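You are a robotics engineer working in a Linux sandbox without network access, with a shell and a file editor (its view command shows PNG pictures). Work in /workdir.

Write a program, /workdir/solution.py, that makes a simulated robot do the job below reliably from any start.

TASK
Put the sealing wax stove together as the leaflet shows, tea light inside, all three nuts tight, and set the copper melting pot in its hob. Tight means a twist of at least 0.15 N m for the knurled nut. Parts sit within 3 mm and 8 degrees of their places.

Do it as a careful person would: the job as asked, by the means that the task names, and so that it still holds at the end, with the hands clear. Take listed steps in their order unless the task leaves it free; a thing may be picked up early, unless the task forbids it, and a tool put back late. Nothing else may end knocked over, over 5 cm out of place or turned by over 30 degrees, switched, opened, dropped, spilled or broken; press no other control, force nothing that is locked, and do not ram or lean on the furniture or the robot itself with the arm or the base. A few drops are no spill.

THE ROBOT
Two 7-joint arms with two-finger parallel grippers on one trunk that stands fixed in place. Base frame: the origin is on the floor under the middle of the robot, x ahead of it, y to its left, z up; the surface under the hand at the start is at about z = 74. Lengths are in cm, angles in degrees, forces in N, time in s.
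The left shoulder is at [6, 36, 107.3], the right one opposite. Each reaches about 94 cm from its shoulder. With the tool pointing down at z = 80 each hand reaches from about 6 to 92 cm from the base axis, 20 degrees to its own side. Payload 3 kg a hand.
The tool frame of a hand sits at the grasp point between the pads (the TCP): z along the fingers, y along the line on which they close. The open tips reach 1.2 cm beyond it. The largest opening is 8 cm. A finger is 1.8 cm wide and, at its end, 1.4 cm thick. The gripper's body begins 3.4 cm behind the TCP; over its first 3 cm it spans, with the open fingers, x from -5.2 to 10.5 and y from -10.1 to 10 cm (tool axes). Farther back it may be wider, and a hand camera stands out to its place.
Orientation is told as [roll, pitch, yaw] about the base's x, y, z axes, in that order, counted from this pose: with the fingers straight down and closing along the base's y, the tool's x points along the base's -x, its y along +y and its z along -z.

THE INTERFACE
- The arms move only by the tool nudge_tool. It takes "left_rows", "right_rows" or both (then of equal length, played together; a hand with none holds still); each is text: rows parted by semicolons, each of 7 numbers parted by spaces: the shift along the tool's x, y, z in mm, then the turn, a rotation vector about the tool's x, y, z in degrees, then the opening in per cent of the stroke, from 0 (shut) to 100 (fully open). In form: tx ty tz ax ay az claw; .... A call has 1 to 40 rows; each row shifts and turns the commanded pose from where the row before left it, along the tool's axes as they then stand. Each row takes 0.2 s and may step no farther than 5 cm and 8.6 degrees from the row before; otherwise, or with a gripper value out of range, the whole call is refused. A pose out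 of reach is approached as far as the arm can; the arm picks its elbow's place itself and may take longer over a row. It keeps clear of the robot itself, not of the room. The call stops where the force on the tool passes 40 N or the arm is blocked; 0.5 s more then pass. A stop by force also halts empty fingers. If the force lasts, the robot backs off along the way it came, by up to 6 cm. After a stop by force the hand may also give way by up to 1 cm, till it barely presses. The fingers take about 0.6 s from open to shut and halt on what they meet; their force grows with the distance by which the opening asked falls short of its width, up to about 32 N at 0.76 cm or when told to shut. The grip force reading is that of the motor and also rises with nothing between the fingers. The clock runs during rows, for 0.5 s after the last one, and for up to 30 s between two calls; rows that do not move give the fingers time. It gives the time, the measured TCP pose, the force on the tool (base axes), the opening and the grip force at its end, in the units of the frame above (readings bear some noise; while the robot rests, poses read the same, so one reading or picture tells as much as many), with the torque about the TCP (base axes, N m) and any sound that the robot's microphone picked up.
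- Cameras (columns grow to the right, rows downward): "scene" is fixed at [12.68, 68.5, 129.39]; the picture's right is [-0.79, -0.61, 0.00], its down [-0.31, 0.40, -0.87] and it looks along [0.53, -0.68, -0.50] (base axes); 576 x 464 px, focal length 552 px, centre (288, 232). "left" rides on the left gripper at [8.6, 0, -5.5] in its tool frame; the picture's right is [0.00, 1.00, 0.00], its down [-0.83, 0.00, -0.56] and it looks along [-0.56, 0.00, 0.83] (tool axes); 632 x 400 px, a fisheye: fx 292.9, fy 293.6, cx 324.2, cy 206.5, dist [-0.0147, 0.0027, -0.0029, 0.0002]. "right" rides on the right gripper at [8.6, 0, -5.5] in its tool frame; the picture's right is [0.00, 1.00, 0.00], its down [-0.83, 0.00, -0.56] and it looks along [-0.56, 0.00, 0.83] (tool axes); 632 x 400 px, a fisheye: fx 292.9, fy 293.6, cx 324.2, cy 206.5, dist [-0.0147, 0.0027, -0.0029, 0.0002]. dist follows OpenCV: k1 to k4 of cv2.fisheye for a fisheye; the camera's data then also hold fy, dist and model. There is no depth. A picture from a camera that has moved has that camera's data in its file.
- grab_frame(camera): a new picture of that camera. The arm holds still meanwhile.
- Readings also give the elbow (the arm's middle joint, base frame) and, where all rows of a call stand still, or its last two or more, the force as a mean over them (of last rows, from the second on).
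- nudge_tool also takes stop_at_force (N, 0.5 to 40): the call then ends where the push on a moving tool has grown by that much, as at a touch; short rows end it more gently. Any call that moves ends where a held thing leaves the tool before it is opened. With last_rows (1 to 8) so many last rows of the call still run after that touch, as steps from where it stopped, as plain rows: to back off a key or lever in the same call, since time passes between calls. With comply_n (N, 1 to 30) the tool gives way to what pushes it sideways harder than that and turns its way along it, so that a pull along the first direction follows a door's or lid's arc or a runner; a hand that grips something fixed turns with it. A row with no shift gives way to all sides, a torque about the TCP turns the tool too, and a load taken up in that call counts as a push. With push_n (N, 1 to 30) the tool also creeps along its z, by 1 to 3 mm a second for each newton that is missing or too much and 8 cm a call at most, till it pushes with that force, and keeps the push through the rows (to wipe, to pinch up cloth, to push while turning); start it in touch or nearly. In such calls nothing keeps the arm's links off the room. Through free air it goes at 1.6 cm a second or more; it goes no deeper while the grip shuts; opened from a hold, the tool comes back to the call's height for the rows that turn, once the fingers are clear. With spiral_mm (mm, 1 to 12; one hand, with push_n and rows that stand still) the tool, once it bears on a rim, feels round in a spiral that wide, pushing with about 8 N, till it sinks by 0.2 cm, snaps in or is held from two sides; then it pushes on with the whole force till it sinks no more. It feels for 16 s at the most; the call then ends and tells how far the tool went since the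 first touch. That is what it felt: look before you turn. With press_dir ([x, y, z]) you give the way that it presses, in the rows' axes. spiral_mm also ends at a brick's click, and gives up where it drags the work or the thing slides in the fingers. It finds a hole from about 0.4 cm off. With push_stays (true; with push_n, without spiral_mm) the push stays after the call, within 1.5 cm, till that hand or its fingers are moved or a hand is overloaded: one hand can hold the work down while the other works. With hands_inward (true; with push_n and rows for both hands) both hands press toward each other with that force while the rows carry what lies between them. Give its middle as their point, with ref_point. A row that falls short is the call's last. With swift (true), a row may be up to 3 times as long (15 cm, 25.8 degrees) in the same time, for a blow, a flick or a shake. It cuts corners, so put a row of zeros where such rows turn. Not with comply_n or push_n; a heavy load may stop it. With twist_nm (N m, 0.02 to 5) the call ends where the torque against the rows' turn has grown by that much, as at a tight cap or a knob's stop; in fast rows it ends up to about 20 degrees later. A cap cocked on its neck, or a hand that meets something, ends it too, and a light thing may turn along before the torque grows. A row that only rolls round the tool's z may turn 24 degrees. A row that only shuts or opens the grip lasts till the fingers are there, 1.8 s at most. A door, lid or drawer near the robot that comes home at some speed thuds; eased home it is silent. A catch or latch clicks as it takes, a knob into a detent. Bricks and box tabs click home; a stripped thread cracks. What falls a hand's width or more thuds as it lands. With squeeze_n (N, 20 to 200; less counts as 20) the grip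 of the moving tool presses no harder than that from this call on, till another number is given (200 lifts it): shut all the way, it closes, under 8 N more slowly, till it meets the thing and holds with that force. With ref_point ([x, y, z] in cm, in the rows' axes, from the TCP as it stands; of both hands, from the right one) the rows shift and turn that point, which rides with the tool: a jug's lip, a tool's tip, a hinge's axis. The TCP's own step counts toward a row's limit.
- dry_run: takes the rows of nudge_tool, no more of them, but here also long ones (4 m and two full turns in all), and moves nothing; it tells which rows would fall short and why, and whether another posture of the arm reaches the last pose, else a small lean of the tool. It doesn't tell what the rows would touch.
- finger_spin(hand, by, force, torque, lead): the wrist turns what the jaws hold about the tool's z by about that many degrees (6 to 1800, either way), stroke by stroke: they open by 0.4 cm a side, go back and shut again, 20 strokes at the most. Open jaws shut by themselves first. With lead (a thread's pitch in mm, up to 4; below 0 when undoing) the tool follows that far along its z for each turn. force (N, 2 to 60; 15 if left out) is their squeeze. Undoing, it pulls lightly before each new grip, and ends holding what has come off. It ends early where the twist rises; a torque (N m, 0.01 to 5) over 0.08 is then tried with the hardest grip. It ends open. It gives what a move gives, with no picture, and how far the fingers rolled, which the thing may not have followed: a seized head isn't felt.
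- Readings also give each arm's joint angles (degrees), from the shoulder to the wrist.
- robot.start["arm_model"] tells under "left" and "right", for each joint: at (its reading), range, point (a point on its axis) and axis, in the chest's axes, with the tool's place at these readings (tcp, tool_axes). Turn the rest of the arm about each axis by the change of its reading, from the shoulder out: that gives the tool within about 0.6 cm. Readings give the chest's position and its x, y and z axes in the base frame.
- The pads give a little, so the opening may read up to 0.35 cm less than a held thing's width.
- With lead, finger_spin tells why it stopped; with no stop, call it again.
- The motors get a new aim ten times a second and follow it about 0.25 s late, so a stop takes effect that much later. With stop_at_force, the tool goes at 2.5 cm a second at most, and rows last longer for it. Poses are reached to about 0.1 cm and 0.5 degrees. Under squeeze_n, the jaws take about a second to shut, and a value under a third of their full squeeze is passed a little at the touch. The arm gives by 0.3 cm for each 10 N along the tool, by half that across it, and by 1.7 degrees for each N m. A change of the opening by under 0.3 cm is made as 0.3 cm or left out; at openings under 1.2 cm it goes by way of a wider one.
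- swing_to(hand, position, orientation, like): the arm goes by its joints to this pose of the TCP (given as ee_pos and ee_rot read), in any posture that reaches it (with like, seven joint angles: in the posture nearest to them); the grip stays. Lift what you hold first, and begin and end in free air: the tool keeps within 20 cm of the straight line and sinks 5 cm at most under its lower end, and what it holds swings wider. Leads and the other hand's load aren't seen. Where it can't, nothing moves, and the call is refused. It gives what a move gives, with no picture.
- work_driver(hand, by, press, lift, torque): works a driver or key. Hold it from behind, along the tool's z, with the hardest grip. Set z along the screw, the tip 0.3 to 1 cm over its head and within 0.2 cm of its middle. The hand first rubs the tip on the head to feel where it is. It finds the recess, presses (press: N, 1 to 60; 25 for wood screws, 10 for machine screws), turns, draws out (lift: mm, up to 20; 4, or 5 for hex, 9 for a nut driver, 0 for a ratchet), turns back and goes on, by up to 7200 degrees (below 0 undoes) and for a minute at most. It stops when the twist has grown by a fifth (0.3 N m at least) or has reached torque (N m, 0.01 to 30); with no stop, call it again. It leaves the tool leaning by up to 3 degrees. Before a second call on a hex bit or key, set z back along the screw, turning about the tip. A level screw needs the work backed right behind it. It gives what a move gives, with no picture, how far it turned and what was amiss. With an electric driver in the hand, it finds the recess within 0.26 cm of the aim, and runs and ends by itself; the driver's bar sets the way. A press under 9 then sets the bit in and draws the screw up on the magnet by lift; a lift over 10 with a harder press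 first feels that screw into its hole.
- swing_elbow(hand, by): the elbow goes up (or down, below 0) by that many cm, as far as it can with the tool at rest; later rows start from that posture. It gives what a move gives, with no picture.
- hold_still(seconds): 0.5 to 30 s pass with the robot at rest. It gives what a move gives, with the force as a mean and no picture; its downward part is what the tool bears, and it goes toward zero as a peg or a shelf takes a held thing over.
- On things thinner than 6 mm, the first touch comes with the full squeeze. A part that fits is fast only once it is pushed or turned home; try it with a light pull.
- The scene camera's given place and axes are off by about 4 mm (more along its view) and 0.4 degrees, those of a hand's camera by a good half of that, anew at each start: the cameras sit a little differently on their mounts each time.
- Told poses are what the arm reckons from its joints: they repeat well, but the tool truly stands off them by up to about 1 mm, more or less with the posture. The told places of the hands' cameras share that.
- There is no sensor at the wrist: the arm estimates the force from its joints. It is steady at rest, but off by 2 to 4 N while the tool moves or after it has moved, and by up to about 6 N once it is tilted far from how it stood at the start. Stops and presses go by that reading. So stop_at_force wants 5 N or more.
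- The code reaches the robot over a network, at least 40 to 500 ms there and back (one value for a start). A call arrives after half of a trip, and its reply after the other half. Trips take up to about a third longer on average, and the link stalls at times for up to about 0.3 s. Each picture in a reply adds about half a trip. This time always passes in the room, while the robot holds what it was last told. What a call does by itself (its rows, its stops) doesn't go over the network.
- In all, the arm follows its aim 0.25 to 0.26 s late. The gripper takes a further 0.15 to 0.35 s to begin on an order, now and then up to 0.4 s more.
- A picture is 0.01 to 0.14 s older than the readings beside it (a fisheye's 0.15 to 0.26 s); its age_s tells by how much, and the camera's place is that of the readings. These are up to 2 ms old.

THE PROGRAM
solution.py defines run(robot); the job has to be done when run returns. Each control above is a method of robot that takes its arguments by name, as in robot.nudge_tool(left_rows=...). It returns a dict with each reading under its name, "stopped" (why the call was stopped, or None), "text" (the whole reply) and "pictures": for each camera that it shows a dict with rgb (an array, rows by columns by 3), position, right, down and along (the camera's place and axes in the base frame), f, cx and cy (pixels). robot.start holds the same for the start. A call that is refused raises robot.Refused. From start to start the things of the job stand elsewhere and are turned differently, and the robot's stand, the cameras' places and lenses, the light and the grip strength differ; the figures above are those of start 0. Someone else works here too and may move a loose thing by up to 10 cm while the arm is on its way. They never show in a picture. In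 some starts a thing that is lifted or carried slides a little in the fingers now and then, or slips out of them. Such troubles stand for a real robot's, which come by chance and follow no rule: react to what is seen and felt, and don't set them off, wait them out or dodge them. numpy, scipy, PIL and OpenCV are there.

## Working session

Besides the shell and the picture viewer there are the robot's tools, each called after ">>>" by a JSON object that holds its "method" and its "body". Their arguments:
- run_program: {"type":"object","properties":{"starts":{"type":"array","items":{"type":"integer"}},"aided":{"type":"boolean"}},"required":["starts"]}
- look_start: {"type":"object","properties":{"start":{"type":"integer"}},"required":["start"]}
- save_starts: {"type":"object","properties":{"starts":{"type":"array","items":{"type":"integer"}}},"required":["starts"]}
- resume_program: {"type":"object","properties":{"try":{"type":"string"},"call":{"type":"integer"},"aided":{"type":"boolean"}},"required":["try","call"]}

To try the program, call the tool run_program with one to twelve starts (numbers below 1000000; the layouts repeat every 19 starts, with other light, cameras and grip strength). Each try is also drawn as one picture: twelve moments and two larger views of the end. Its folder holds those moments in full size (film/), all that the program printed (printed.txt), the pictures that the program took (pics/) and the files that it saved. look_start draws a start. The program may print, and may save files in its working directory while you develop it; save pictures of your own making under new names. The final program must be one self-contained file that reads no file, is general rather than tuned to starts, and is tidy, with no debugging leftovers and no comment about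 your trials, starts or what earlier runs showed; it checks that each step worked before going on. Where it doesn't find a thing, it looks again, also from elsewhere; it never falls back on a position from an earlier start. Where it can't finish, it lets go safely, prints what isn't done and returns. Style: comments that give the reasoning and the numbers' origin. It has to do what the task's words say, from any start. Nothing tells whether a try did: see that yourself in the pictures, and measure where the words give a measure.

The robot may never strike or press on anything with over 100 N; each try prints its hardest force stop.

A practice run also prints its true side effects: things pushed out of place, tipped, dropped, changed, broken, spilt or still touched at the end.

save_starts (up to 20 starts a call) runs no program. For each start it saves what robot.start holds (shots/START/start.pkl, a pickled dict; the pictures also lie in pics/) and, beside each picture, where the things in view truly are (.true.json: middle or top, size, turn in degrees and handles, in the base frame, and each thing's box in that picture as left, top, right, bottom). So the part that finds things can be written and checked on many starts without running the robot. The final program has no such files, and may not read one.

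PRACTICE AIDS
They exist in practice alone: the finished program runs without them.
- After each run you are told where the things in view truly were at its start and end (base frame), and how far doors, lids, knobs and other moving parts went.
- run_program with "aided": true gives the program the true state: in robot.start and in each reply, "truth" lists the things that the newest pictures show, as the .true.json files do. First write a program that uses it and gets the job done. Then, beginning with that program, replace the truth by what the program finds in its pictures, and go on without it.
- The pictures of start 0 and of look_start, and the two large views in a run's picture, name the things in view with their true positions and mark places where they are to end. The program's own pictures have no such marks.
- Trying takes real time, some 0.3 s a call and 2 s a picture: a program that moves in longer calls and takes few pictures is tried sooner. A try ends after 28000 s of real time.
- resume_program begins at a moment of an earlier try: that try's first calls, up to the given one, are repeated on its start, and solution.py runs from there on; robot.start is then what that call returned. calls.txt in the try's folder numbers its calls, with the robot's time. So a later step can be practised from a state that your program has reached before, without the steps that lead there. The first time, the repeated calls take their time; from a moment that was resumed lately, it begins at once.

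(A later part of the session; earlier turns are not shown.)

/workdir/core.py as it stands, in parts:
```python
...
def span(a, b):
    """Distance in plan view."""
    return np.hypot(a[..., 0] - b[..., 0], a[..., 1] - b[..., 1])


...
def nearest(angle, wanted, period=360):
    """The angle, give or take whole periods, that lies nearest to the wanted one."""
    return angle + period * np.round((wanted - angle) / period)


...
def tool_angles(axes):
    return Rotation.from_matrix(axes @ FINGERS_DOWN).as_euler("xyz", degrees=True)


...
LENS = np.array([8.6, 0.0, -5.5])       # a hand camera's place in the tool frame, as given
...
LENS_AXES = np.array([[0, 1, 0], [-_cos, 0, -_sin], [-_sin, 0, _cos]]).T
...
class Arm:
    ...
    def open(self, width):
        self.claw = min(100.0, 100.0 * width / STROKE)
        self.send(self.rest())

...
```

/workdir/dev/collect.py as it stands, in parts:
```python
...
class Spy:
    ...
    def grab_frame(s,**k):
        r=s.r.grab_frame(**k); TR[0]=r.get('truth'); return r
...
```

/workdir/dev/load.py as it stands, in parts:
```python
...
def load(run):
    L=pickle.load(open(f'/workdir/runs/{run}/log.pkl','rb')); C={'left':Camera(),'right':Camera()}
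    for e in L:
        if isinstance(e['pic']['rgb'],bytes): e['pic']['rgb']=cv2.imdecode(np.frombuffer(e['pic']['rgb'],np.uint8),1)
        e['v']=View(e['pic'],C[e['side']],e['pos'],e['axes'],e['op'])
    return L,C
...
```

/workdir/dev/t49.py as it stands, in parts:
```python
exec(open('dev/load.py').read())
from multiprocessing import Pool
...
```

View /workdir/runs/055_start110/film.png

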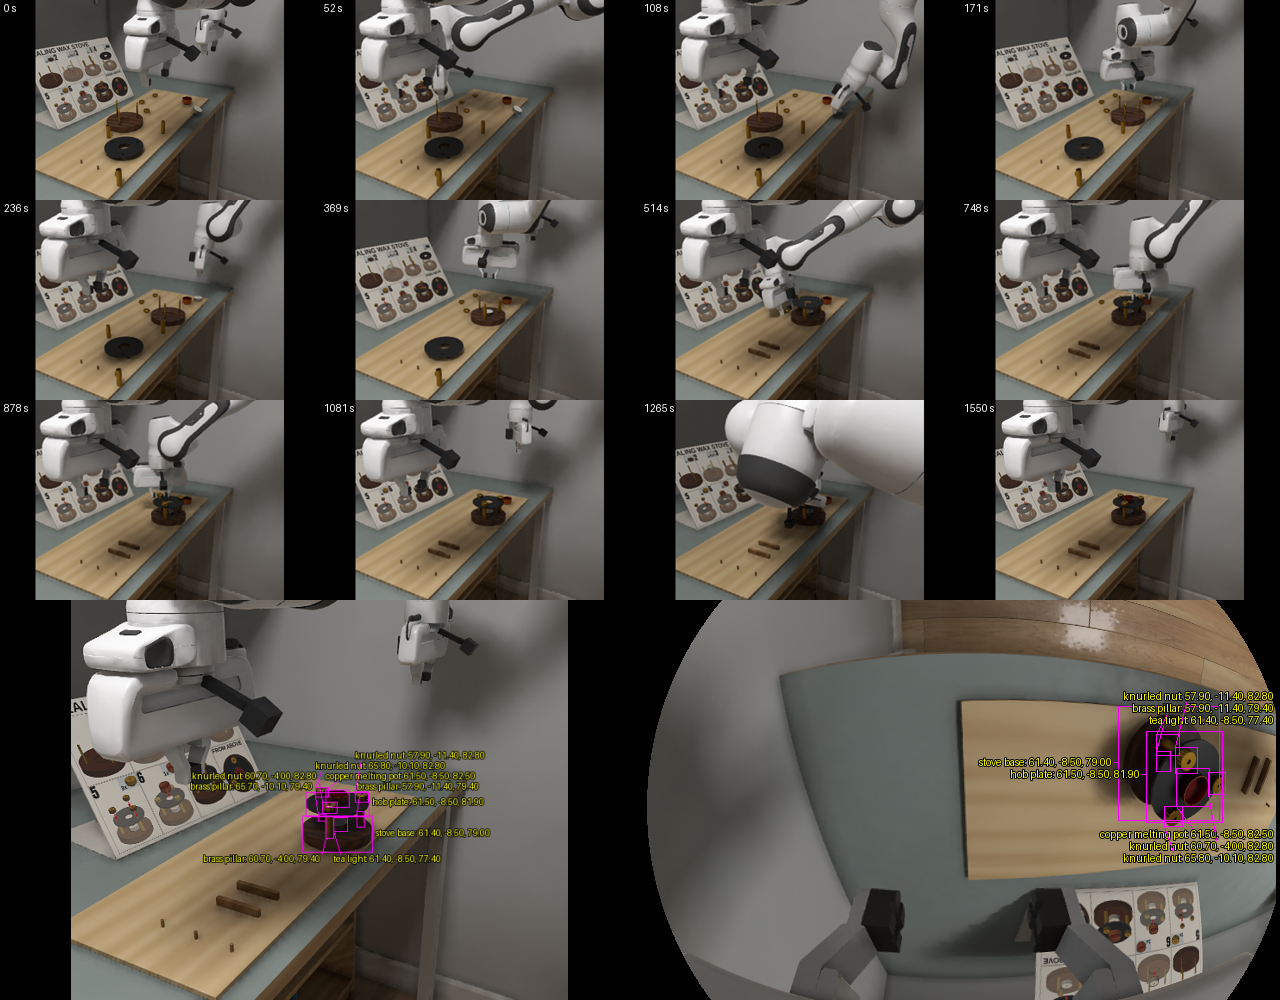

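```bash
cd /workdir && sed -n 668,734p runs/055_start110/calls.txt | awk '{printf "%s %s %s | ", $1,$2,substr($4,1,5)}'
```

```text
668 1214.4 nudge | 669 1214.8 grab_ | 670 1218.4 nudge | 671 1218.7 grab_ | 672 1221.5 nudge | 673 1223.4 nudge | 674 1225.0 nudge | 675 1231.0 nudge | 676 1232.2 nudge | 677 1233.4 nudge | 678 1236.3 nudge | 679 1237.8 nudge | 680 1239.8 nudge | 681 1242.2 nudge | 682 1244.2 nudge | 683 1245.4 nudge | 684 1246.7 nudge | 685 1248.9 nudge | 686 1250.2 nudge | 687 1251.6 nudge | 688 1253.0 nudge | 689 1254.5 nudge | 690 1256.1 nudge | 691 1257.6 nudge | 692 1259.0 nudge | 693 1260.4 nudge | 694 1261.8 nudge | 695 1263.2 nudge | 696 1264.7 nudge | 697 1266.1 nudge | 698 1267.6 nudge | 699 1269.0 nudge | 700 1270.4 nudge | 701 1271.7 nudge | 702 1273.0 nudge | 703 1274.5 nudge | 704 1275.9 nudge | 705 1277.1 nudge | 706 1278.6 nudge | 707 1280.0 nudge | 708 1281.5 nudge | 709 1282.7 nudge | 710 1284.1 nudge | 711 1285.7 nudge | 712 1287.2 nudge | 713 1288.4 nudge | 714 1289.8 nudge | 715 1291.2 nudge | 716 1292.6 nudge | 717 1293.8 nudge | 718 1295.2 nudge | 719 1296.8 nudge | 720 1298.2 nudge | 721 1299.7 nudge | 722 1301.1 nudge | 723 1302.5 nudge | 724 1304.0 nudge | 725 1305.2 nudge | 726 1308.2 nudge | 727 1310.3 nudge | 728 1312.1 nudge | 729 1314.0 nudge | 730 1320.0 nudge | 731 1321.7 nudge | 732 1322.0 grab_ | 733 1324.5 nudge | 734 1324.9 grab_ | 
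```

```bash
cd /workdir && cat > solution.py <<'EOF'
def run(robot):
    print(robot.start["text"])
    for c in ("scene","left","right"):
        r=robot.grab_frame(camera=c)
    for t in r.get("truth",[]): print(t["name"],t["centre"],t["yaw"],t["tilt"])
EOF
```

```text
(no output)
```

>>> {"method": "resume_program", "body": {"try": "055_start110", "call": 726, "aided": true}}

```text
start 110: the program ran to its end; ended at 1310 s after 3 calls; force stops 1, the hardest at 40 N; side effects: none; picture: runs/056_start110/film.png
truly, at the start (base frame, cm): stove base middle [72.8, 3.8, 79.0], turned 13.0 degrees; tea light middle [54.4, -20.1, 75.5], turned -90.0 degrees; brass pillar middle [54.2, 32.0, 77.2], turned 90.0 degrees; brass pillar middle [57.7, 2.8, 77.2], turned 126.0 degrees; brass pillar middle [71.9, 14.3, 77.2], turned -143.0 degrees; hob plate middle [62.5, 18.6, 76.5], turned -89.0 degrees; copper melting pot middle [61.3, -25.6, 76.2], turned -162.0 degrees; knurled nut middle [71.7, -9.2, 75.6], turned 164.0 degrees; knurled nut middle [78.5, -16.2, 75.6], turned -41.0 degrees; knurled nut middle [77.5, -26.1, 75.6], turned -28.0 degrees; stove work board middle [68.9, 0.8, 75.1], turned -89.0 degrees
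truly, at the end (base frame, cm): stove base middle [61.5, -8.5, 79.0], turned 10.0 degrees; tea light middle [61.5, -8.4, 77.4], turned -65.0 degrees; brass pillar middle [65.8, -10.0, 79.4], turned 56.0 degrees; brass pillar middle [58.0, -11.4, 79.4], turned 108.0 degrees; brass pillar middle [60.7, -4.0, 79.4], turned -160.0 degrees; hob plate middle [61.5, -8.5, 81.9], turned -110.0 degrees; copper melting pot middle [61.4, -25.7, 76.2], turned -162.0 degrees; knurled nut middle [60.7, -3.9, 82.8], turned -14.0 degrees; knurled nut middle [65.8, -10.0, 82.8], turned -11.0 degrees; knurled nut middle [58.0, -11.4, 82.8], turned -40.0 degrees; stove work board middle [69.0, 0.7, 75.1], turned -89.0 degrees; stove leaflet middle [99.3, -3.8, 87.3], turned -95.0 degrees
time: 1308.2
left_ee_pos: [60.61, -3.17, 84.8]
left_ee_rot: [-0.1, -62.2, -90.0]
left_force: [1.6, -1.4, 0.4]
left_torque: [0.15, 0.02, -0.3]
left_opening: 0.0
left_grasp_force: 0.0
left_joint angles: [-28.9, 67.8, 63.8, 113.5, 26.1, 13.1, -110.7]
left_elbow: [36.4, 44.3, 115.91]
right_ee_pos: [60.82, -23.4, 95.21]
right_ee_rot: [0.2, 0.0, 44.7]
right_force: [-1.2, 2.5, -0.1]
right_torque: [-0.28, -0.13, 0.17]
right_opening: 3.77
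right_grasp_force: 0.0
right_joint angles: [23.1, 11.3, -10.4, 123.0, 3.0, 46.1, -33.9]
right_elbow: [19.59, -31.78, 136.7]
right joints allow a turn about the tool's z of: [160.0, -180.0]
chest position: [0.02, -0.0, 107.31]
chest axes: [[1.0, -0.0001, 0.0], [0.0001, 1.0, 0.0], [0.0, 0.0, 1.0]]
stops so far: 1, the hardest at 40 N
stove base [61.5, -8.5, 79.0] 10.0 0
tea light [61.5, -8.4, 77.4] -65.0 0
brass pillar [65.8, -10.0, 79.4] 56.0 0
brass pillar [58.0, -11.4, 79.4] 108.0 0
brass pillar [60.7, -4.0, 79.4] -160.0 0
hob plate [61.5, -8.5, 81.9] -110.0 0
copper melting pot [61.4, -25.7, 76.2] -162.0 0
knurled nut [60.7, -3.9, 82.8] -14.0 0
knurled nut [65.8, -10.0, 82.8] -11.0 0
knurled nut [58.0, -11.4, 82.8] -40.0 0
stove work board [69.0, 0.7, 75.1] -89.0 0
stove leaflet [99.3, -3.8, 87.3] -95.0 0
```

```bash
cd /workdir && cp dev/final_055.py solution.py; ls runs | tail -2; ls runs/056*/pics
```

```text
055_start114
056_start110
787_scene.json
787_scene.png
788_left.json
788_left.png
789_right.json
789_right.png
```

```bash
cd /workdir && cat > solution.py <<'EOF'
def run(robot):
    print(robot.start["text"])
    for c in ("scene","left","right"):
        r=robot.grab_frame(camera=c)
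    for t in r.get("truth",[]): print(t["name"],t["centre"],t["yaw"],t["tilt"])
EOF
```

```text
(no output)
```

>>> {"method": "resume_program", "body": {"try": "055_start110", "call": 724, "aided": true}}

```text
start 110: the program ran to its end; ended at 1306 s after 3 calls; force stops 1, the hardest at 40 N; side effects: stove nut is still touched; picture: runs/057_start110/film.png
truly, at the start (base frame, cm): stove base middle [72.8, 3.8, 79.0], turned 13.0 degrees; tea light middle [54.4, -20.1, 75.5], turned -90.0 degrees; brass pillar middle [54.2, 32.0, 77.2], turned 90.0 degrees; brass pillar middle [57.7, 2.8, 77.2], turned 126.0 degrees; brass pillar middle [71.9, 14.3, 77.2], turned -143.0 degrees; hob plate middle [62.5, 18.6, 76.5], turned -89.0 degrees; copper melting pot middle [61.3, -25.6, 76.2], turned -162.0 degrees; knurled nut middle [71.7, -9.2, 75.6], turned 164.0 degrees; knurled nut middle [78.5, -16.2, 75.6], turned -41.0 degrees; knurled nut middle [77.5, -26.1, 75.6], turned -28.0 degrees; stove work board middle [68.9, 0.8, 75.1], turned -89.0 degrees
truly, at the end (base frame, cm): stove base middle [61.5, -8.5, 79.1], turned 10.0 degrees; tea light middle [61.5, -8.4, 77.4], turned -65.0 degrees; brass pillar middle [65.8, -10.0, 79.4], turned 56.0 degrees; brass pillar middle [58.0, -11.4, 79.4], turned 108.0 degrees; brass pillar middle [60.7, -4.0, 79.4], turned -160.0 degrees; hob plate middle [61.5, -8.5, 81.9], turned -110.0 degrees; copper melting pot middle [61.4, -25.7, 76.2], turned -162.0 degrees; knurled nut middle [60.7, -3.9, 82.8], turned -14.0 degrees; knurled nut middle [65.8, -10.0, 82.8], turned -11.0 degrees; knurled nut middle [58.0, -11.4, 82.8], turned -40.0 degrees; stove work board middle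 [69.0, 0.7, 75.1], turned -89.0 degrees; stove leaflet middle [99.3, -3.8, 87.3], turned -95.0 degrees
time: 1304.0
left_ee_pos: [60.66, -3.09, 84.79]
left_ee_rot: [-0.1, -62.2, -90.0]
left_force: [2.1, -0.8, 1.0]
left_torque: [0.1, 0.0, -0.43]
left_opening: 0.0
left_grasp_force: 0.0
left_joint angles: [-29.0, 67.8, 63.9, 113.5, 26.1, 13.0, -110.8]
left_elbow: [36.4, 44.4, 115.91]
right_ee_pos: [65.84, -9.9, 83.69]
right_ee_rot: [0.0, -0.2, 92.1]
right_force: [0.3, 1.4, -1.1]
right_torque: [-0.1, -0.29, 0.26]
right_opening: 2.38
right_grasp_force: 26.1
right_joint angles: [24.2, 35.7, -0.7, 103.6, 0.9, 40.6, -69.1]
right_elbow: [28.99, -25.78, 128.1]
right joints allow a turn about the tool's z of: [220.0, -170.0]
chest position: [0.03, 0.01, 107.31]
chest axes: [[1.0, 0.0, -0.0002], [0.0, 1.0, 0.0], [0.0002, 0.0, 1.0]]
stops so far: 1, the hardest at 40 N
stopped in row 3 (left hand): the force on the tool passed its limit at 40 N (the readings are from after the stop); the commanded pose is now the measured one
stove base [61.5, -8.5, 79.1] 10.0 0
tea light [61.5, -8.4, 77.4] -65.0 0
brass pillar [65.8, -10.0, 79.4] 56.0 0
brass pillar [58.0, -11.4, 79.4] 108.0 0
brass pillar [60.7, -4.0, 79.4] -160.0 0
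hob plate [61.5, -8.5, 81.9] -110.0 0
copper melting pot [61.4, -25.7, 76.2] -162.0 0
knurled nut [60.7, -3.9, 82.8] -14.0 0
knurled nut [65.8, -10.0, 82.8] -11.0 0
knurled nut [58.0, -11.4, 82.8] -40.0 0
stove work board [69.0, 0.7, 75.1] -89.0 0
stove leaflet [99.3, -3.8, 87.3] -95.0 0
```

```bash
cd /workdir && cp dev/final_055.py solution.py; ls runs/057*/pics
```

```text
785_scene.json
785_scene.png
786_left.json
786_left.png
787_right.json
787_right.png
```

```bash
cd /workdir && python -c "
import cv2,numpy as np
d='runs/057_start110/pics/'
a=[cv2.imread(d+n) for n in('785_scene.png','786_left.png','787_right.png')]
a[0]=cv2.resize(a[0],(632,509)); 
top=np.hstack(a[1:]); bot=np.hstack([a[0],np.zeros_like(a[0])])
cv2.imwrite('pics/s110.png',np.vstack([top,bot]))"
```

```text
(no output)
```

View /workdir/pics/s110.png

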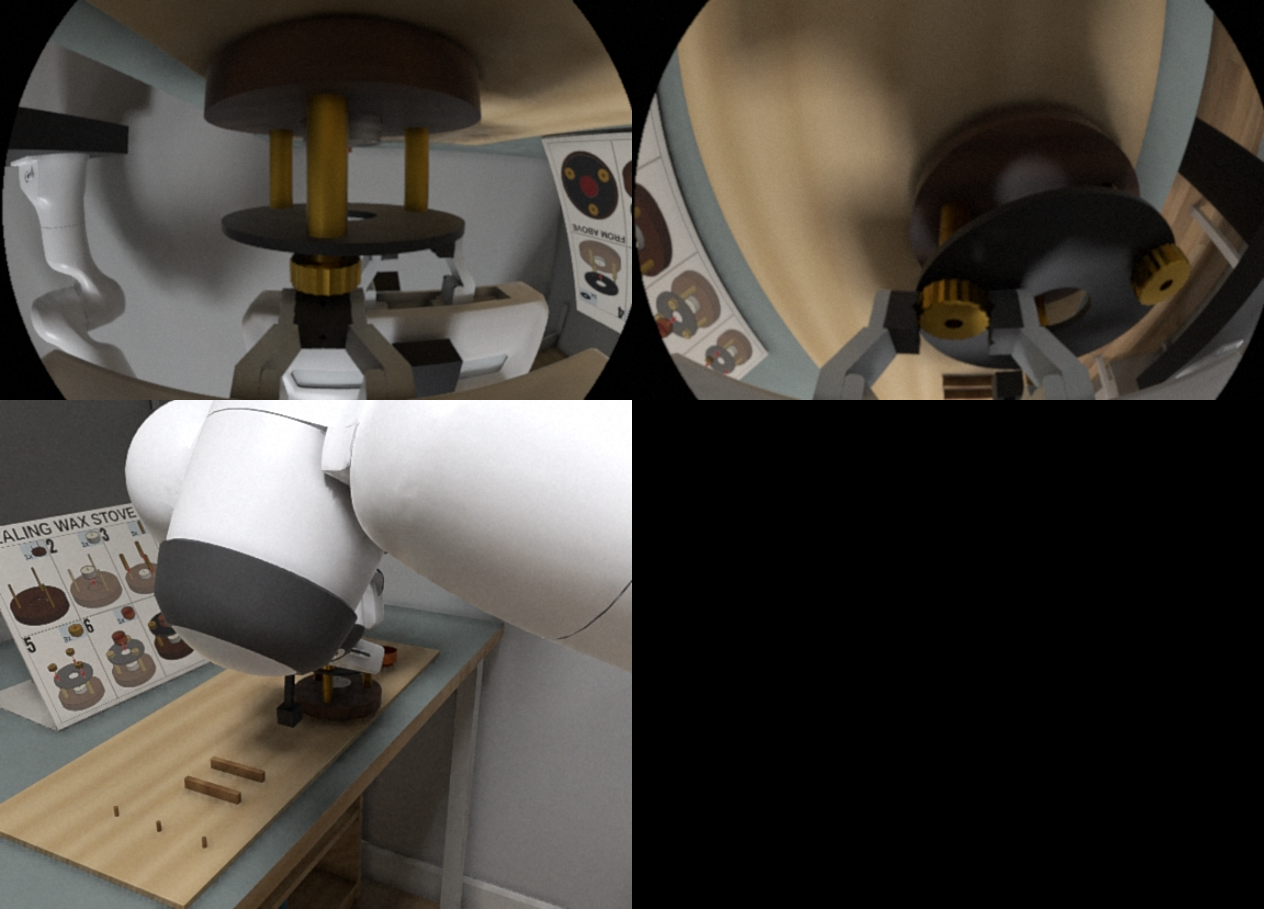

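```bash
cd /workdir && cmp solution.py core.py && cmp solution.py runs/055_start110/solution.py && echo same
```

```text
same
```

>>> {"method": "run_program", "body": {"starts": [115,116,117,118,119,120,121,122,123,124,125,126], "aided": false}}

```text
start 115: the program ran to its end; ended at 1139 s after 703 calls; force stops 0; side effects: none; picture: runs/058_start115/film.png
truly, at the start (base frame, cm): stove base middle [82.7, 0.0, 79.0], turned 61.0 degrees; tea light middle [66.4, -19.4, 75.7], turned -94.0 degrees; brass pillar middle [79.8, 28.3, 77.2], turned 77.0 degrees; brass pillar middle [84.0, 25.5, 77.2], turned -50.0 degrees; brass pillar middle [79.8, 13.7, 77.2], turned -103.0 degrees; hob plate middle [69.5, 22.8, 76.5], turned -94.0 degrees; copper melting pot middle [78.9, -19.0, 76.2], turned -101.0 degrees; knurled nut middle [67.0, -2.6, 75.6], turned 128.0 degrees; knurled nut middle [59.8, -28.0, 75.6], turned 150.0 degrees; knurled nut middle [67.4, -12.0, 75.6], turned -154.0 degrees; stove work board middle [74.3, 4.4, 75.1], turned -94.0 degrees
truly, at the end (base frame, cm): stove base middle [66.6, 3.2, 79.0], turned 56.0 degrees; tea light middle [66.5, 3.3, 77.4], turned -23.0 degrees; brass pillar middle [70.6, 5.3, 79.4], turned 42.0 degrees; brass pillar middle [66.3, -1.3, 79.4], turned -66.0 degrees; brass pillar middle [62.8, 5.8, 79.4], turned -122.0 degrees; hob plate middle [66.6, 3.2, 81.9], turned -64.0 degrees; copper melting pot middle [66.6, 3.2, 82.5], turned -29.0 degrees; knurled nut middle [70.7, 5.3, 82.8], turned 59.0 degrees; knurled nut middle [66.3, -1.3, 82.8], turned 139.0 degrees; knurled nut middle [62.7, 5.8, 82.8], turned 146.0 degrees
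base: the nut has been moved
The stove is built.

start 116: the program ran to its end; ended at 1039 s after 652 calls; force stops 0; side effects: none; picture: runs/058_start116/film.png
truly, at the start (base frame, cm): stove base middle [65.5, 5.6, 79.0], turned 50.0 degrees; tea light middle [71.7, -30.3, 75.7], turned 9.0 degrees; brass pillar middle [57.6, 30.2, 76.3], turned -99.0 degrees; brass pillar middle [81.6, 5.7, 77.2], turned -96.0 degrees; brass pillar middle [68.1, 40.2, 77.2], turned 103.0 degrees; hob plate middle [68.0, 22.0, 76.5], turned -90.0 degrees; copper melting pot middle [78.0, -16.7, 76.2], turned 76.0 degrees; knurled nut middle [82.6, -10.3, 75.6], turned -81.0 degrees; knurled nut middle [81.0, -22.7, 75.6], turned -136.0 degrees; knurled nut middle [67.4, -17.3, 75.6], turned -147.0 degrees; stove work board middle [74.0, 4.0, 75.1], turned -90.0 degrees
truly, at the end (base frame, cm): stove base middle [65.5, 5.8, 79.0], turned 46.0 degrees; tea light middle [65.5, 5.8, 77.4], turned 85.0 degrees; brass pillar middle [64.4, 1.3, 79.4], turned -137.0 degrees; brass pillar middle [62.2, 8.9, 79.4], turned -102.0 degrees; brass pillar middle [69.9, 7.0, 79.4], turned 70.0 degrees; hob plate middle [65.5, 5.7, 81.9], turned -74.0 degrees; copper melting pot middle [65.4, 5.7, 82.5], turned 77.0 degrees; knurled nut middle [64.3, 1.3, 82.8], turned -95.0 degrees; knurled nut middle [62.2, 9.0, 82.8], turned -106.0 degrees; knurled nut middle [69.9, 7.0, 82.8], turned -164.0 degrees
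The stove is built.

start 117: the program ran to its end; ended at 1154 s after 715 calls; force stops 0; side effects: none; picture: runs/058_start117/film.png
truly, at the start (base frame, cm): stove base middle [64.9, -9.7, 79.0], turned 78.0 degrees; tea light middle [63.2, -44.0, 75.7], turned -90.0 degrees; brass pillar middle [72.1, 11.3, 77.2], turned -115.0 degrees; brass pillar middle [59.3, 15.2, 77.2], turned -16.0 degrees; brass pillar middle [53.6, 13.1, 76.3], turned 172.0 degrees; hob plate middle [63.3, 5.4, 76.5], turned -90.0 degrees; copper melting pot middle [73.2, -47.0, 76.2], turned 96.0 degrees; knurled nut middle [64.9, -24.4, 75.6], turned -136.0 degrees; knurled nut middle [63.5, -30.8, 75.6], turned 17.0 degrees; knurled nut middle [76.8, -29.6, 75.6], turned -164.0 degrees; stove work board middle [69.4, -12.6, 75.1], turned -90.0 degrees
truly, at the end (base frame, cm): stove base middle [61.8, -11.5, 79.0], turned 70.0 degrees; tea light middle [61.8, -11.5, 77.4], turned -97.0 degrees; brass pillar middle [65.3, -8.5, 79.4], turned -139.0 degrees; brass pillar middle [57.5, -9.9, 79.4], turned -37.0 degrees; brass pillar middle [62.6, -16.0, 79.4], turned 148.0 degrees; hob plate middle [61.8, -11.5, 81.9], turned -50.0 degrees; copper melting pot middle [61.8, -11.5, 82.5], turned 91.0 degrees; knurled nut middle [65.3, -8.5, 82.8], turned 131.0 degrees; knurled nut middle [57.5, -9.9, 82.8], turned 6.0 degrees; knurled nut middle [62.6, -16.0, 82.8], turned -171.0 degrees; stove work board middle [69.5, -12.5, 75.1], turned -90.0 degrees; blue tape gun middle [71.3, 65.7, 76.9], turned 5.0 degrees
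nut 3: the nut has been moved
The stove is built.

start 118: the program ran to its end; ended at 1177 s after 706 calls; force stops 0; side effects: none; picture: runs/058_start118/film.png
truly, at the start (base frame, cm): stove base middle [67.8, -5.6, 79.0], turned 38.0 degrees; tea light middle [75.2, -37.5, 75.7], turned -121.0 degrees; brass pillar middle [66.4, 28.7, 77.2], turned -155.0 degrees; brass pillar middle [78.8, 11.0, 77.2], turned -93.0 degrees; brass pillar middle [60.4, 26.5, 77.2], turned 101.0 degrees; hob plate middle [63.0, 12.0, 76.5], turned -90.0 degrees; copper melting pot middle [62.6, -41.0, 76.2], turned -63.0 degrees; knurled nut middle [79.5, -19.4, 75.6], turned -92.0 degrees; knurled nut middle [53.8, -36.3, 75.1], turned 14.0 degrees; knurled nut middle [62.1, -26.7, 75.6], turned -3.0 degrees; stove work board middle [69.0, -6.0, 75.1], turned -90.0 degrees
truly, at the end (base frame, cm): stove base middle [61.4, -6.1, 79.0], turned 31.0 degrees; tea light middle [61.4, -6.1, 77.4], turned -58.0 degrees; brass pillar middle [66.0, -6.0, 79.4], turned 166.0 degrees; brass pillar middle [59.2, -10.2, 79.4], turned -117.0 degrees; brass pillar middle [59.1, -2.2, 79.4], turned 66.0 degrees; hob plate middle [61.4, -6.2, 81.9], turned -89.0 degrees; copper melting pot middle [61.4, -6.1, 82.5], turned -2.0 degrees; knurled nut middle [59.0, -2.2, 82.8], turned -119.0 degrees; knurled nut middle [59.2, -10.2, 82.8], turned -14.0 degrees; knurled nut middle [66.0, -6.0, 82.8], turned -31.0 degrees; stove work board middle [69.1, -6.0, 75.1], turned -90.0 degrees
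The stove is built.

start 119: the program ran to its end; ended at 1192 s after 710 calls; force stops 0; side effects: none; picture: runs/058_start119/film.png
truly, at the start (base frame, cm): stove base middle [78.1, 0.6, 79.0], turned -109.0 degrees; tea light middle [70.5, -20.9, 75.7], turned 127.0 degrees; brass pillar middle [75.4, 30.4, 77.2], turned 98.0 degrees; brass pillar middle [51.6, 32.7, 76.3], turned 39.0 degrees; brass pillar middle [61.5, -1.8, 77.2], turned 103.0 degrees; hob plate middle [63.0, 17.0, 76.5], turned -90.0 degrees; copper melting pot middle [72.9, -32.2, 76.2], turned -71.0 degrees; knurled nut middle [64.3, -11.3, 75.6], turned 110.0 degrees; knurled nut middle [60.7, -19.9, 75.6], turned 152.0 degrees; knurled nut middle [72.8, -26.3, 75.6], turned 177.0 degrees; stove work board middle [69.0, -1.0, 75.1], turned -90.0 degrees
truly, at the end (base frame, cm): stove base middle [70.9, 0.3, 79.0], turned -112.0 degrees; tea light middle [70.9, 0.4, 77.4], turned 148.0 degrees; brass pillar middle [70.3, 4.9, 79.4], turned 66.0 degrees; brass pillar middle [75.1, -1.4, 79.4], turned 3.0 degrees; brass pillar middle [67.3, -2.4, 79.4], turned 94.0 degrees; hob plate middle [71.0, 0.3, 81.9], turned -113.0 degrees; copper melting pot middle [71.0, 0.3, 82.5], turned -34.0 degrees; knurled nut middle [67.2, -2.5, 82.8], turned 83.0 degrees; knurled nut middle [75.1, -1.4, 82.8], turned 141.0 degrees; knurled nut middle [70.3, 4.9, 82.8], turned 117.0 degrees
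tea light: the tea light has been moved
The stove is built.

start 120: the program ran to its end; ended at 1192 s after 630 calls; force stops 0; side effects: none; picture: runs/058_start120/film.png
truly, at the start (base frame, cm): stove base middle [63.5, 8.4, 79.0], turned -92.0 degrees; tea light middle [68.0, -23.9, 75.7], turned -24.0 degrees; brass pillar middle [79.8, 24.1, 77.2], turned -164.0 degrees; brass pillar middle [75.2, 5.0, 77.2], turned -119.0 degrees; brass pillar middle [51.6, 5.4, 76.3], turned -150.0 degrees; hob plate middle [65.0, 26.3, 76.5], turned -92.0 degrees; copper melting pot middle [75.2, -16.5, 76.2], turned -13.0 degrees; knurled nut middle [67.2, -6.5, 75.6], turned 39.0 degrees; knurled nut middle [55.3, -17.5, 75.6], turned 52.0 degrees; knurled nut middle [58.2, -27.3, 75.6], turned 62.0 degrees; stove work board middle [70.3, 8.1, 75.1], turned -92.0 degrees
truly, at the end (base frame, cm): stove base middle [63.3, 8.1, 79.0], turned -98.0 degrees; tea light middle [63.2, 8.1, 77.4], turned 13.0 degrees; brass pillar middle [60.5, 4.4, 79.4], turned 174.0 degrees; brass pillar middle [61.5, 12.4, 79.4], turned -96.0 degrees; brass pillar middle [67.8, 7.5, 79.4], turned -170.0 degrees; hob plate middle [63.3, 8.1, 81.9], turned -97.0 degrees; copper melting pot middle [63.2, 8.1, 82.5], turned 24.0 degrees; knurled nut middle [61.5, 12.4, 82.8], turned -7.0 degrees; knurled nut middle [67.8, 7.5, 82.8], turned 39.0 degrees; knurled nut middle [60.4, 4.5, 82.8], turned 50.0 degrees; stove work board middle [70.3, 8.1, 75.1], turned -92.0 degrees
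The stove is built.

start 121: the program ran to its end; ended at 1035 s after 610 calls; force stops 0; side effects: none; picture: runs/058_start121/film.png
truly, at the start (base frame, cm): stove base middle [67.2, 4.0, 79.0], turned -90.0 degrees; tea light middle [59.8, -12.7, 75.7], turned 153.0 degrees; brass pillar middle [84.1, 11.9, 77.2], turned 110.0 degrees; brass pillar middle [58.6, 29.4, 76.3], turned 156.0 degrees; brass pillar middle [78.5, 32.5, 77.2], turned -105.0 degrees; hob plate middle [68.0, 22.0, 76.5], turned -90.0 degrees; copper melting pot middle [80.3, -25.2, 76.2], turned 61.0 degrees; knurled nut middle [71.0, -5.8, 75.6], turned 65.0 degrees; knurled nut middle [70.9, -27.9, 75.6], turned -168.0 degrees; knurled nut middle [82.5, -18.9, 75.6], turned 117.0 degrees
truly, at the end (base frame, cm): stove base middle [67.1, 4.1, 79.0], turned -98.0 degrees; tea light middle [67.2, 4.1, 77.4], turned 174.0 degrees; brass pillar middle [65.5, 8.4, 79.4], turned 85.0 degrees; brass pillar middle [64.3, 0.6, 79.4], turned 119.0 degrees; brass pillar middle [71.7, 3.4, 79.4], turned -145.0 degrees; hob plate middle [67.1, 4.2, 81.9], turned -99.0 degrees; copper melting pot middle [67.2, 4.1, 82.5], turned 98.0 degrees; knurled nut middle [71.7, 3.4, 82.8], turned -50.0 degrees; knurled nut middle [65.5, 8.4, 82.8], turned -174.0 degrees; knurled nut middle [64.3, 0.5, 82.8], turned 82.0 degrees
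The stove is built.

start 122: the program ran to its end; ended at 1301 s after 676 calls; force stops 0; side effects: none; picture: runs/058_start122/film.png
truly, at the start (base frame, cm): stove base middle [76.2, -6.7, 79.0], turned 19.0 degrees; tea light middle [75.7, -30.8, 75.7], turned -28.0 degrees; brass pillar middle [53.1, 16.8, 76.3], turned -115.0 degrees; brass pillar middle [60.3, 32.8, 77.2], turned 0.0 degrees; brass pillar middle [58.8, 28.5, 77.2], turned 73.0 degrees; hob plate middle [63.0, 17.0, 76.5], turned -90.0 degrees; copper melting pot middle [56.0, -24.1, 76.2], turned 83.0 degrees; knurled nut middle [74.5, 4.7, 75.6], turned 111.0 degrees; knurled nut middle [62.2, -17.6, 75.6], turned 143.0 degrees; knurled nut middle [75.3, -23.1, 75.6], turned 12.0 degrees; stove work board middle [69.0, -1.0, 75.1], turned -90.0 degrees; stove leaflet middle [100.8, -0.4, 87.3], turned -95.0 degrees
truly, at the end (base frame, cm): stove base middle [61.3, -0.9, 79.0], turned 14.0 degrees; tea light middle [61.3, -0.8, 77.4], turned 17.0 degrees; brass pillar middle [65.7, -2.1, 79.4], turned -135.0 degrees; brass pillar middle [60.1, 3.5, 79.4], turned -57.0 degrees; brass pillar middle [57.9, -4.0, 79.4], turned 40.0 degrees; hob plate middle [61.3, -0.9, 81.9], turned -106.0 degrees; copper melting pot middle [61.3, -0.9, 82.5], turned 53.0 degrees; knurled nut middle [60.1, 3.6, 82.8], turned 170.0 degrees; knurled nut middle [65.7, -2.1, 82.8], turned 99.0 degrees; knurled nut middle [58.0, -4.1, 82.8], turned -2.0 degrees
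The stove is built.

start 123: the program ran to its end; ended at 1093 s after 675 calls; force stops 0; side effects: none; picture: runs/058_start123/film.png
truly, at the start (base frame, cm): stove base middle [79.3, 2.7, 79.0], turned 99.0 degrees; tea light middle [60.2, -19.5, 75.7], turned 159.0 degrees; brass pillar middle [56.3, 15.4, 76.3], turned 22.0 degrees; brass pillar middle [64.5, 7.9, 77.2], turned -157.0 degrees; brass pillar middle [83.5, 17.9, 77.2], turned 92.0 degrees; hob plate middle [69.6, 25.4, 76.5], turned -92.0 degrees; copper melting pot middle [73.1, -28.7, 76.2], turned -121.0 degrees; knurled nut middle [76.9, 15.2, 75.6], turned 26.0 degrees; knurled nut middle [64.3, -25.1, 75.6], turned 108.0 degrees; knurled nut middle [67.3, -14.1, 75.6], turned -126.0 degrees; stove work board middle [75.0, 7.2, 75.1], turned -92.0 degrees
truly, at the end (base frame, cm): stove base middle [66.8, -1.2, 79.0], turned 95.0 degrees; tea light middle [66.8, -1.1, 77.4], turned 149.0 degrees; brass pillar middle [69.4, -4.9, 79.4], turned 0.0 degrees; brass pillar middle [62.3, -1.6, 79.4], turned -101.0 degrees; brass pillar middle [68.8, 3.0, 79.4], turned 77.0 degrees; hob plate middle [66.9, -1.1, 81.9], turned -145.0 degrees; copper melting pot middle [66.9, -1.1, 82.5], turned -116.0 degrees; knurled nut middle [68.8, 3.0, 82.8], turned -17.0 degrees; knurled nut middle [69.5, -5.0, 82.8], turned 96.0 degrees; knurled nut middle [62.3, -1.5, 82.8], turned 174.0 degrees; stove work board middle [75.0, 7.2, 75.1], turned -92.0 degrees
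The stove is built.

start 124: the program ran to its end; ended at 1188 s after 719 calls; force stops 0; side effects: none; picture: runs/058_start124/film.png
truly, at the start (base frame, cm): stove base middle [56.4, -13.3, 79.0], turned -120.0 degrees; tea light middle [65.4, -42.0, 75.7], turned 45.0 degrees; brass pillar middle [71.3, 17.0, 77.2], turned -76.0 degrees; brass pillar middle [56.5, 20.7, 77.2], turned 70.0 degrees; brass pillar middle [62.9, 20.1, 77.2], turned 63.0 degrees; hob plate middle [61.6, 3.7, 76.5], turned -88.0 degrees; copper melting pot middle [59.1, -47.9, 76.2], turned 169.0 degrees; knurled nut middle [72.2, -5.4, 75.6], turned -138.0 degrees; knurled nut middle [56.7, -39.0, 75.6], turned -49.0 degrees; knurled nut middle [68.6, -49.5, 75.6], turned 25.0 degrees; stove work board middle [68.3, -14.1, 75.1], turned -88.0 degrees
truly, at the end (base frame, cm): stove base middle [60.8, -14.4, 79.0], turned -125.0 degrees; tea light middle [60.8, -14.4, 77.4], turned 70.0 degrees; brass pillar middle [56.7, -16.3, 79.4], turned -118.0 degrees; brass pillar middle [61.2, -9.9, 79.4], turned 25.0 degrees; hob plate middle [60.9, -14.4, 81.9], turned -125.0 degrees; copper melting pot middle [60.9, -14.3, 82.5], turned -150.0 degrees; knurled nut middle [56.7, -16.4, 82.8], turned 131.0 degrees; knurled nut middle [64.6, -17.0, 82.8], turned -62.0 degrees; knurled nut middle [61.2, -9.8, 82.8], turned 42.0 degrees; stove work board middle [68.4, -14.0, 75.1], turned -88.0 degrees; blue tape gun middle [71.4, 60.7, 76.9], turned 5.0 degrees
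The stove is built.

start 125: the program ran to its end; ended at 1390 s after 731 calls; force stops 0; side effects: none; picture: runs/058_start125/film.png
truly, at the start (base frame, cm): stove base middle [73.4, -3.3, 79.0], turned -85.0 degrees; tea light middle [76.6, -22.2, 75.7], turned -101.0 degrees; brass pillar middle [63.2, -7.9, 77.2], turned 25.0 degrees; brass pillar middle [72.8, 6.9, 77.2], turned 10.0 degrees; brass pillar middle [52.6, 24.1, 76.3], turned -29.0 degrees; hob plate middle [63.7, 12.5, 76.5], turned -90.0 degrees; copper melting pot middle [62.0, -28.5, 76.2], turned 103.0 degrees; knurled nut middle [71.4, -17.1, 75.6], turned -81.0 degrees; knurled nut middle [75.9, -33.3, 75.6], turned 51.0 degrees; knurled nut middle [69.4, -40.6, 75.6], turned 18.0 degrees; stove work board middle [69.6, -5.5, 75.1], turned -90.0 degrees
truly, at the end (base frame, cm): stove base middle [62.2, -5.8, 79.0], turned -95.0 degrees; tea light middle [62.2, -5.9, 77.4], turned -62.0 degrees; brass pillar middle [60.3, -1.7, 79.4], turned 56.0 degrees; brass pillar middle [59.6, -9.5, 79.4], turned -72.0 degrees; hob plate middle [62.1, -5.9, 81.9], turned -95.0 degrees; copper melting pot middle [62.2, -5.8, 82.5], turned 82.0 degrees; knurled nut middle [60.3, -1.6, 82.8], turned 176.0 degrees; knurled nut middle [59.6, -9.5, 82.8], turned 34.0 degrees; knurled nut middle [66.8, -6.2, 82.8], turned 0.0 degrees; stove work board middle [69.6, -5.5, 75.1], turned -90.0 degrees
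base: the part slipped out of the fingers
The stove is built.

start 126: the program ran to its end; ended at 1215 s after 770 calls; force stops 0; side effects: none; picture: runs/058_start126/film.png
truly, at the start (base frame, cm): stove base middle [78.4, -0.4, 79.0], turned 5.0 degrees; tea light middle [67.5, -30.0, 75.7], turned 149.0 degrees; brass pillar middle [73.0, 33.4, 77.2], turned -171.0 degrees; brass pillar middle [69.1, -1.6, 77.2], turned -94.0 degrees; brass pillar middle [78.0, 20.0, 77.2], turned 119.0 degrees; hob plate middle [68.8, 20.5, 76.5], turned -90.0 degrees; copper melting pot middle [77.9, -32.3, 76.2], turned -2.0 degrees; knurled nut middle [81.3, 12.2, 75.6], turned -90.0 degrees; knurled nut middle [59.5, -24.3, 75.1], turned -106.0 degrees; knurled nut middle [59.5, -16.1, 75.1], turned 52.0 degrees; stove work board middle [74.8, 2.5, 75.1], turned -90.0 degrees
truly, at the end (base frame, cm): stove base middle [67.2, -0.3, 79.0], turned 0.0 degrees; tea light middle [67.3, -0.3, 77.4], turned -162.0 degrees; brass pillar middle [63.2, -2.7, 79.4], turned 168.0 degrees; brass pillar middle [67.2, 4.3, 79.4], turned -114.0 degrees; brass pillar middle [71.2, -2.6, 79.4], turned 98.0 degrees; hob plate middle [67.3, -0.3, 81.9], turned -120.0 degrees; copper melting pot middle [67.3, -0.2, 82.5], turned 28.0 degrees; knurled nut middle [67.2, 4.3, 82.8], turned -134.0 degrees; knurled nut middle [71.2, -2.6, 82.8], turned -123.0 degrees; knurled nut middle [63.2, -2.6, 82.8], turned 13.0 degrees
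tea light: the tea light has been moved
The stove is built.
```

```bash
cd /workdir; ls runs/058_start124 runs/058_start124/film; cat runs/058_start124/pics/$(ls runs/058_start124/pics | grep json | tail -1) | head -c 700; python -c "
import cv2,numpy as np,glob
o=[]
for n in (124,125):
    f=sorted(glob.glob(f'runs/058_start{n}/pics/*.png'))[-2:]
    o.append(np.hstack([(255*(cv2.imread(x)/255.)**0.7).astype(np.uint8) for x in f]))
cv2.imwrite('pics/e124.png',np.vstack(o))"
```

```text
runs/058_start124:
calls.txt
film
film.png
pics
printed.txt
solution.py

runs/058_start124/film:
00_0s.png
01_39s.png
02_88s.png
03_145s.png
04_203s.png
05_285s.png
06_399s.png
07_551s.png
08_720s.png
09_888s.png
10_1043s.png
11_1188s.png
{"position": [54.29, -12.37, 97.5], "right": [0.3127, 0.9499, 0.0052], "down": [0.7844, -0.2612, 0.5627], "along": [0.5358, -0.1718, -0.8267], "f": 292.9, "cx": 324.2, "cy": 206.5, "fy": 293.6, "dist": [-0.0147, 0.0027, -0.0029, 0.0002], "model": "fisheye", "age_s": 0.253}
```

View /workdir/pics/e124.png

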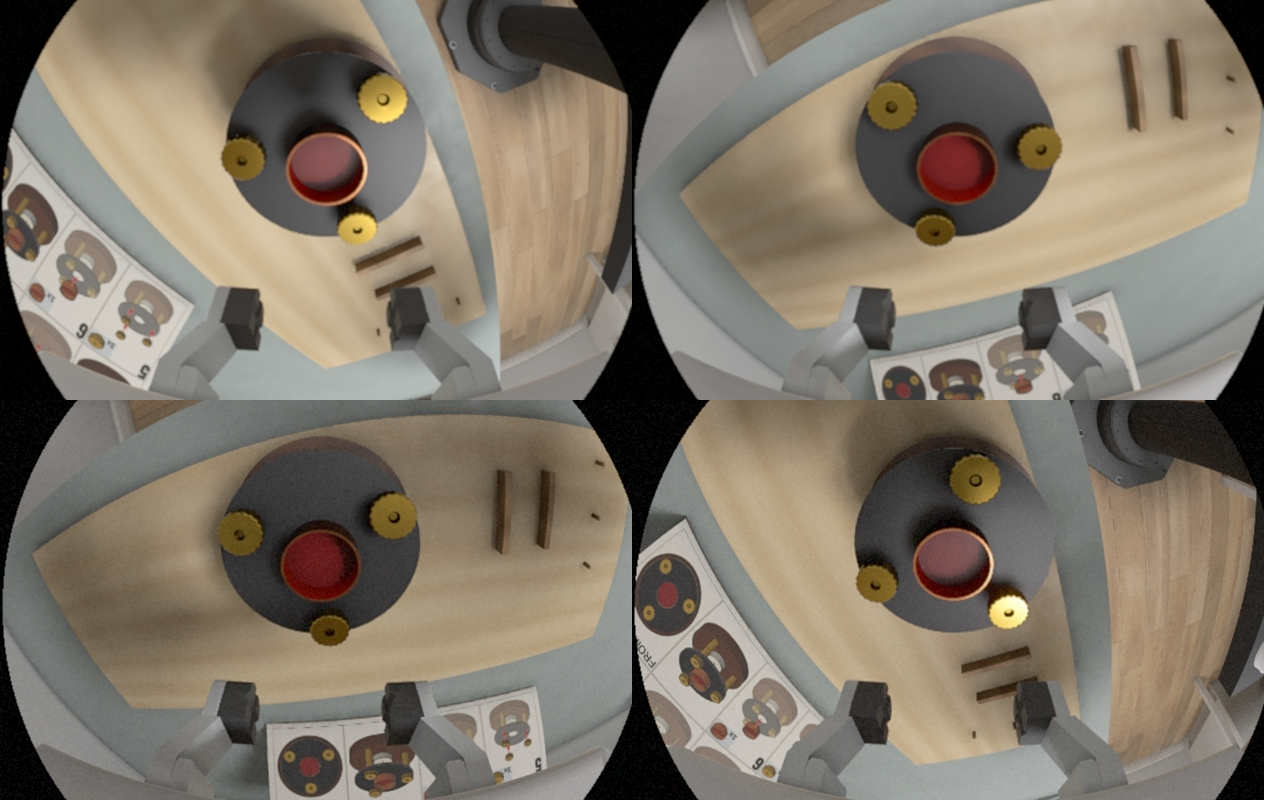

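```bash
cd /workdir && cat > dev/t51.py <<'EOF'
exec(open('dev/load.py').read())
import json
def poses(run):
    out=[]
    for f in sorted(glob.glob(f'runs/{run}/pics/*_[lr]*.json')):
        j=json.load(open(f)); cam=np.array([j['right'],j['down'],j['along']]).T
        ax=cam@LENS_AXES.T; u,_,vt=np.linalg.svd(ax); ax=u@vt
        out.append((f,np.array(j['position'])-ax@LENS,tool_angles(ax)))
    return out
# run: start nuts (x,y,yaw), end base (x,y,yaw), end nuts
D={
'055_start103':([(74.5,4.7,111),(62.2,-17.6,143),(75.3,-23.1,12)],(61.3,-.9,16),[(60,3.5,173),(65.8,-2.1,101),(58.1,-4.2,0)]),
'058_start122':([(74.5,4.7,111),(62.2,-17.6,143),(75.3,-23.1,12)],(61.3,-.9,14),[(60.1,3.6,170),(65.7,-2.1,99),(58,-4.1,-2)]),
'055_start104':([(76.9,15.2,26),(64.3,-25.1,108),(67.3,-14.1,-126)],(67.4,-1.3,90),[(69.7,2.7,-32),(69.7,-5.2,79),(62.8,-1.3,147)]),
'058_start123':([(76.9,15.2,26),(64.3,-25.1,108),(67.3,-14.1,-126)],(66.8,-1.2,95),[(68.8,3,-17),(69.5,-5,96),(62.3,-1.5,174)]),
'055_start105':([(72.2,-5.4,-138),(56.8,-39,-49),(68.7,-49.4,25)],(60.9,-14.2,-128),[(56.6,-15.9,17),(64.5,-17,-74),(61.5,-9.6,28)]),
'058_start124':([(72.2,-5.4,-138),(56.8,-39,-49),(68.7,-49.4,25)],(60.8,-14.4,-125),[(56.7,-16.4,131),(64.6,-17,-62),(61.2,-9.8,42)]),
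'055_start106':([(71.4,-17.1,-81),(75.9,-33.4,51),(69.4,-40.6,18)],(61.9,-5.2,-86),[(59.4,-1.4,-61),(59.8,-9.3,53),(66.5,-4.9,20)]),
'058_start125':([(71.4,-17.1,-81),(75.9,-33.4,51),(69.4,-40.6,18)],(62.2,-5.8,-95),[(60.3,-1.6,176),(59.6,-9.5,34),(66.8,-6.2,0)]),
'055_start109':([(78.4,.2,-72),(57.3,-43.5,32),(69.7,-44,-175)],(61.5,-12.4,73),[(57,-11.1,-119),(62.5,-16.9,29),(64.8,-9.2,150)]),
'055_start110':([(71.7,-9.2,164),(78.5,-16.2,-41),(77.5,-26.1,-28)],(61.4,-8.5,10),[(60.7,-4,-15),(65.8,-10.1,-52),(57.9,-11.4,-41)]),
'055_start112':([(69.2,-11.1,97),(62.6,-23.9,77),(57.8,-40.3,-85)],(61.5,-10.8,172),[(65.8,-9.1,-48),(57.9,-7.9,11),(60.8,-15.3,-102)]),
'055_start114':([(67.6,-10.2,-79),(61,-30.1,-116),(75.3,-28,-55)],(70.8,.7,94),[(72.8,4.9,-159),(73.3,-3.1,-121),(66.2,.4,-57)]),
'058_start116':([(82.6,-10.3,-81),(81,-22.7,-136),(67.4,-17.3,-147)],(65.5,5.8,46),[(64.3,1.3,-95),(62.2,9,-106),(69.9,7,-164)]),
'058_start120':([(67.2,-6.5,39),(55.3,-17.5,52),(58.2,-27.3,62)],(63.3,8.1,-98),[(61.5,12.4,-7),(67.8,7.5,39),(60.4,4.5,50)]),
'058_start121':([(71,-5.8,65),(70.9,-27.9,-168),(82.5,-18.9,117)],(67.1,4.1,-98),[(71.7,3.4,-50),(65.5,8.4,-174),(64.3,.5,82)]),
'058_start119':([(64.3,-11.3,110),(60.7,-19.9,152),(72.8,-26.3,177)],(70.9,.3,-112),[(67.2,-2.5,83),(75.1,-1.4,141),(70.3,4.9,117)]),
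}
for run,(S,B,E) in D.items():
    P=poses(run); o=[]
    for s in S:
        h=[i for i,p in enumerate(P) if span(p[1],np.array(s))<1.0 and abs(p[1][2]-82)<0.3]
        if not h: o.append('  --'); continue
        i=h[-1]; j=next(k for k in range(i+1,len(P)) if P[k][1][2]<85.3 and span(P[k][1],np.array(B))<6.5)
        e=min(E,key=lambda e:span(np.array(e),P[j][1]))
        drop=s[2]+P[j][2][2]-P[i][2][2]
        o.append('%4d (pick %d place %d)'%(nearest(drop-e[2],0),P[i][2][2],P[j][2][2]))
    print(run,*o)
im=[cv2.imread(sorted(glob.glob(f'runs/058_start{n}/film/*.png'))[-1]) for n in(124,125)]; print(im[0].shape)
cv2.imwrite('pics/e124.png',np.hstack([cv2.resize((255*(x[170:330,240:460]/255.)**0.7).astype(np.uint8),None,fx=2.6,fy=2.6,interpolation=cv2.INTER_CUBIC) for x in im]))
EOF
python dev/t51.py
```

```text
055_start103   27 (pick -119 place -29)   26 (pick 45 place 29)   27 (pick 15 place 30)
058_start122   30 (pick -120 place -30)   28 (pick 45 place 30)   29 (pick 14 place 29)
055_start104   42 (pick -14 place -30)   43 (pick 15 place 30)   56 (pick 60 place 29)
058_start123   27 (pick -14 place -29)   27 (pick 14 place 30)   29 (pick 60 place 30)
055_start105   40 (pick -179 place 15)   40 (pick 0 place 15)   41 (pick -14 place 29)
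058_start124   30 (pick 75 place 14)   28 (pick 0 place 14)   27 (pick -15 place 29)
055_start106   25 (pick -14 place 30)   28 (pick 0 place 29)   28 (pick 0 place 30)
058_start125   43 (pick 90 place 30)   46 (pick 0 place 30)   48 (pick 0 place 29)
055_start109   32 (pick -29 place -44)   32 (pick -14 place 14)   35 (pick 29 place 29)
055_start110   28 (pick -179 place 30)   25 (pick 15 place 29)   28 (pick 15 place 30)
055_start112   77 (pick 45 place 36)   36 (pick 59 place 30)   31 (pick 0 place 14)
055_start114   35 (pick 75 place 30)   34 (pick 0 place 29)   31 (pick 0 place 29)
058_start116   29 (pick 14 place 29)   30 (pick -15 place 44)   32 (pick 15 place 30)
058_start120   31 (pick 59 place 45)   27 (pick 15 place 29)   26 (pick 15 place 29)
058_start121   39 (pick 105 place 29)   35 (pick 0 place 29)   35 (pick 29 place 29)
058_start119   27 (pick 29 place 30)   25 (pick 15 place 29)   29 (pick 60 place 29)
(400, 640, 3)
```

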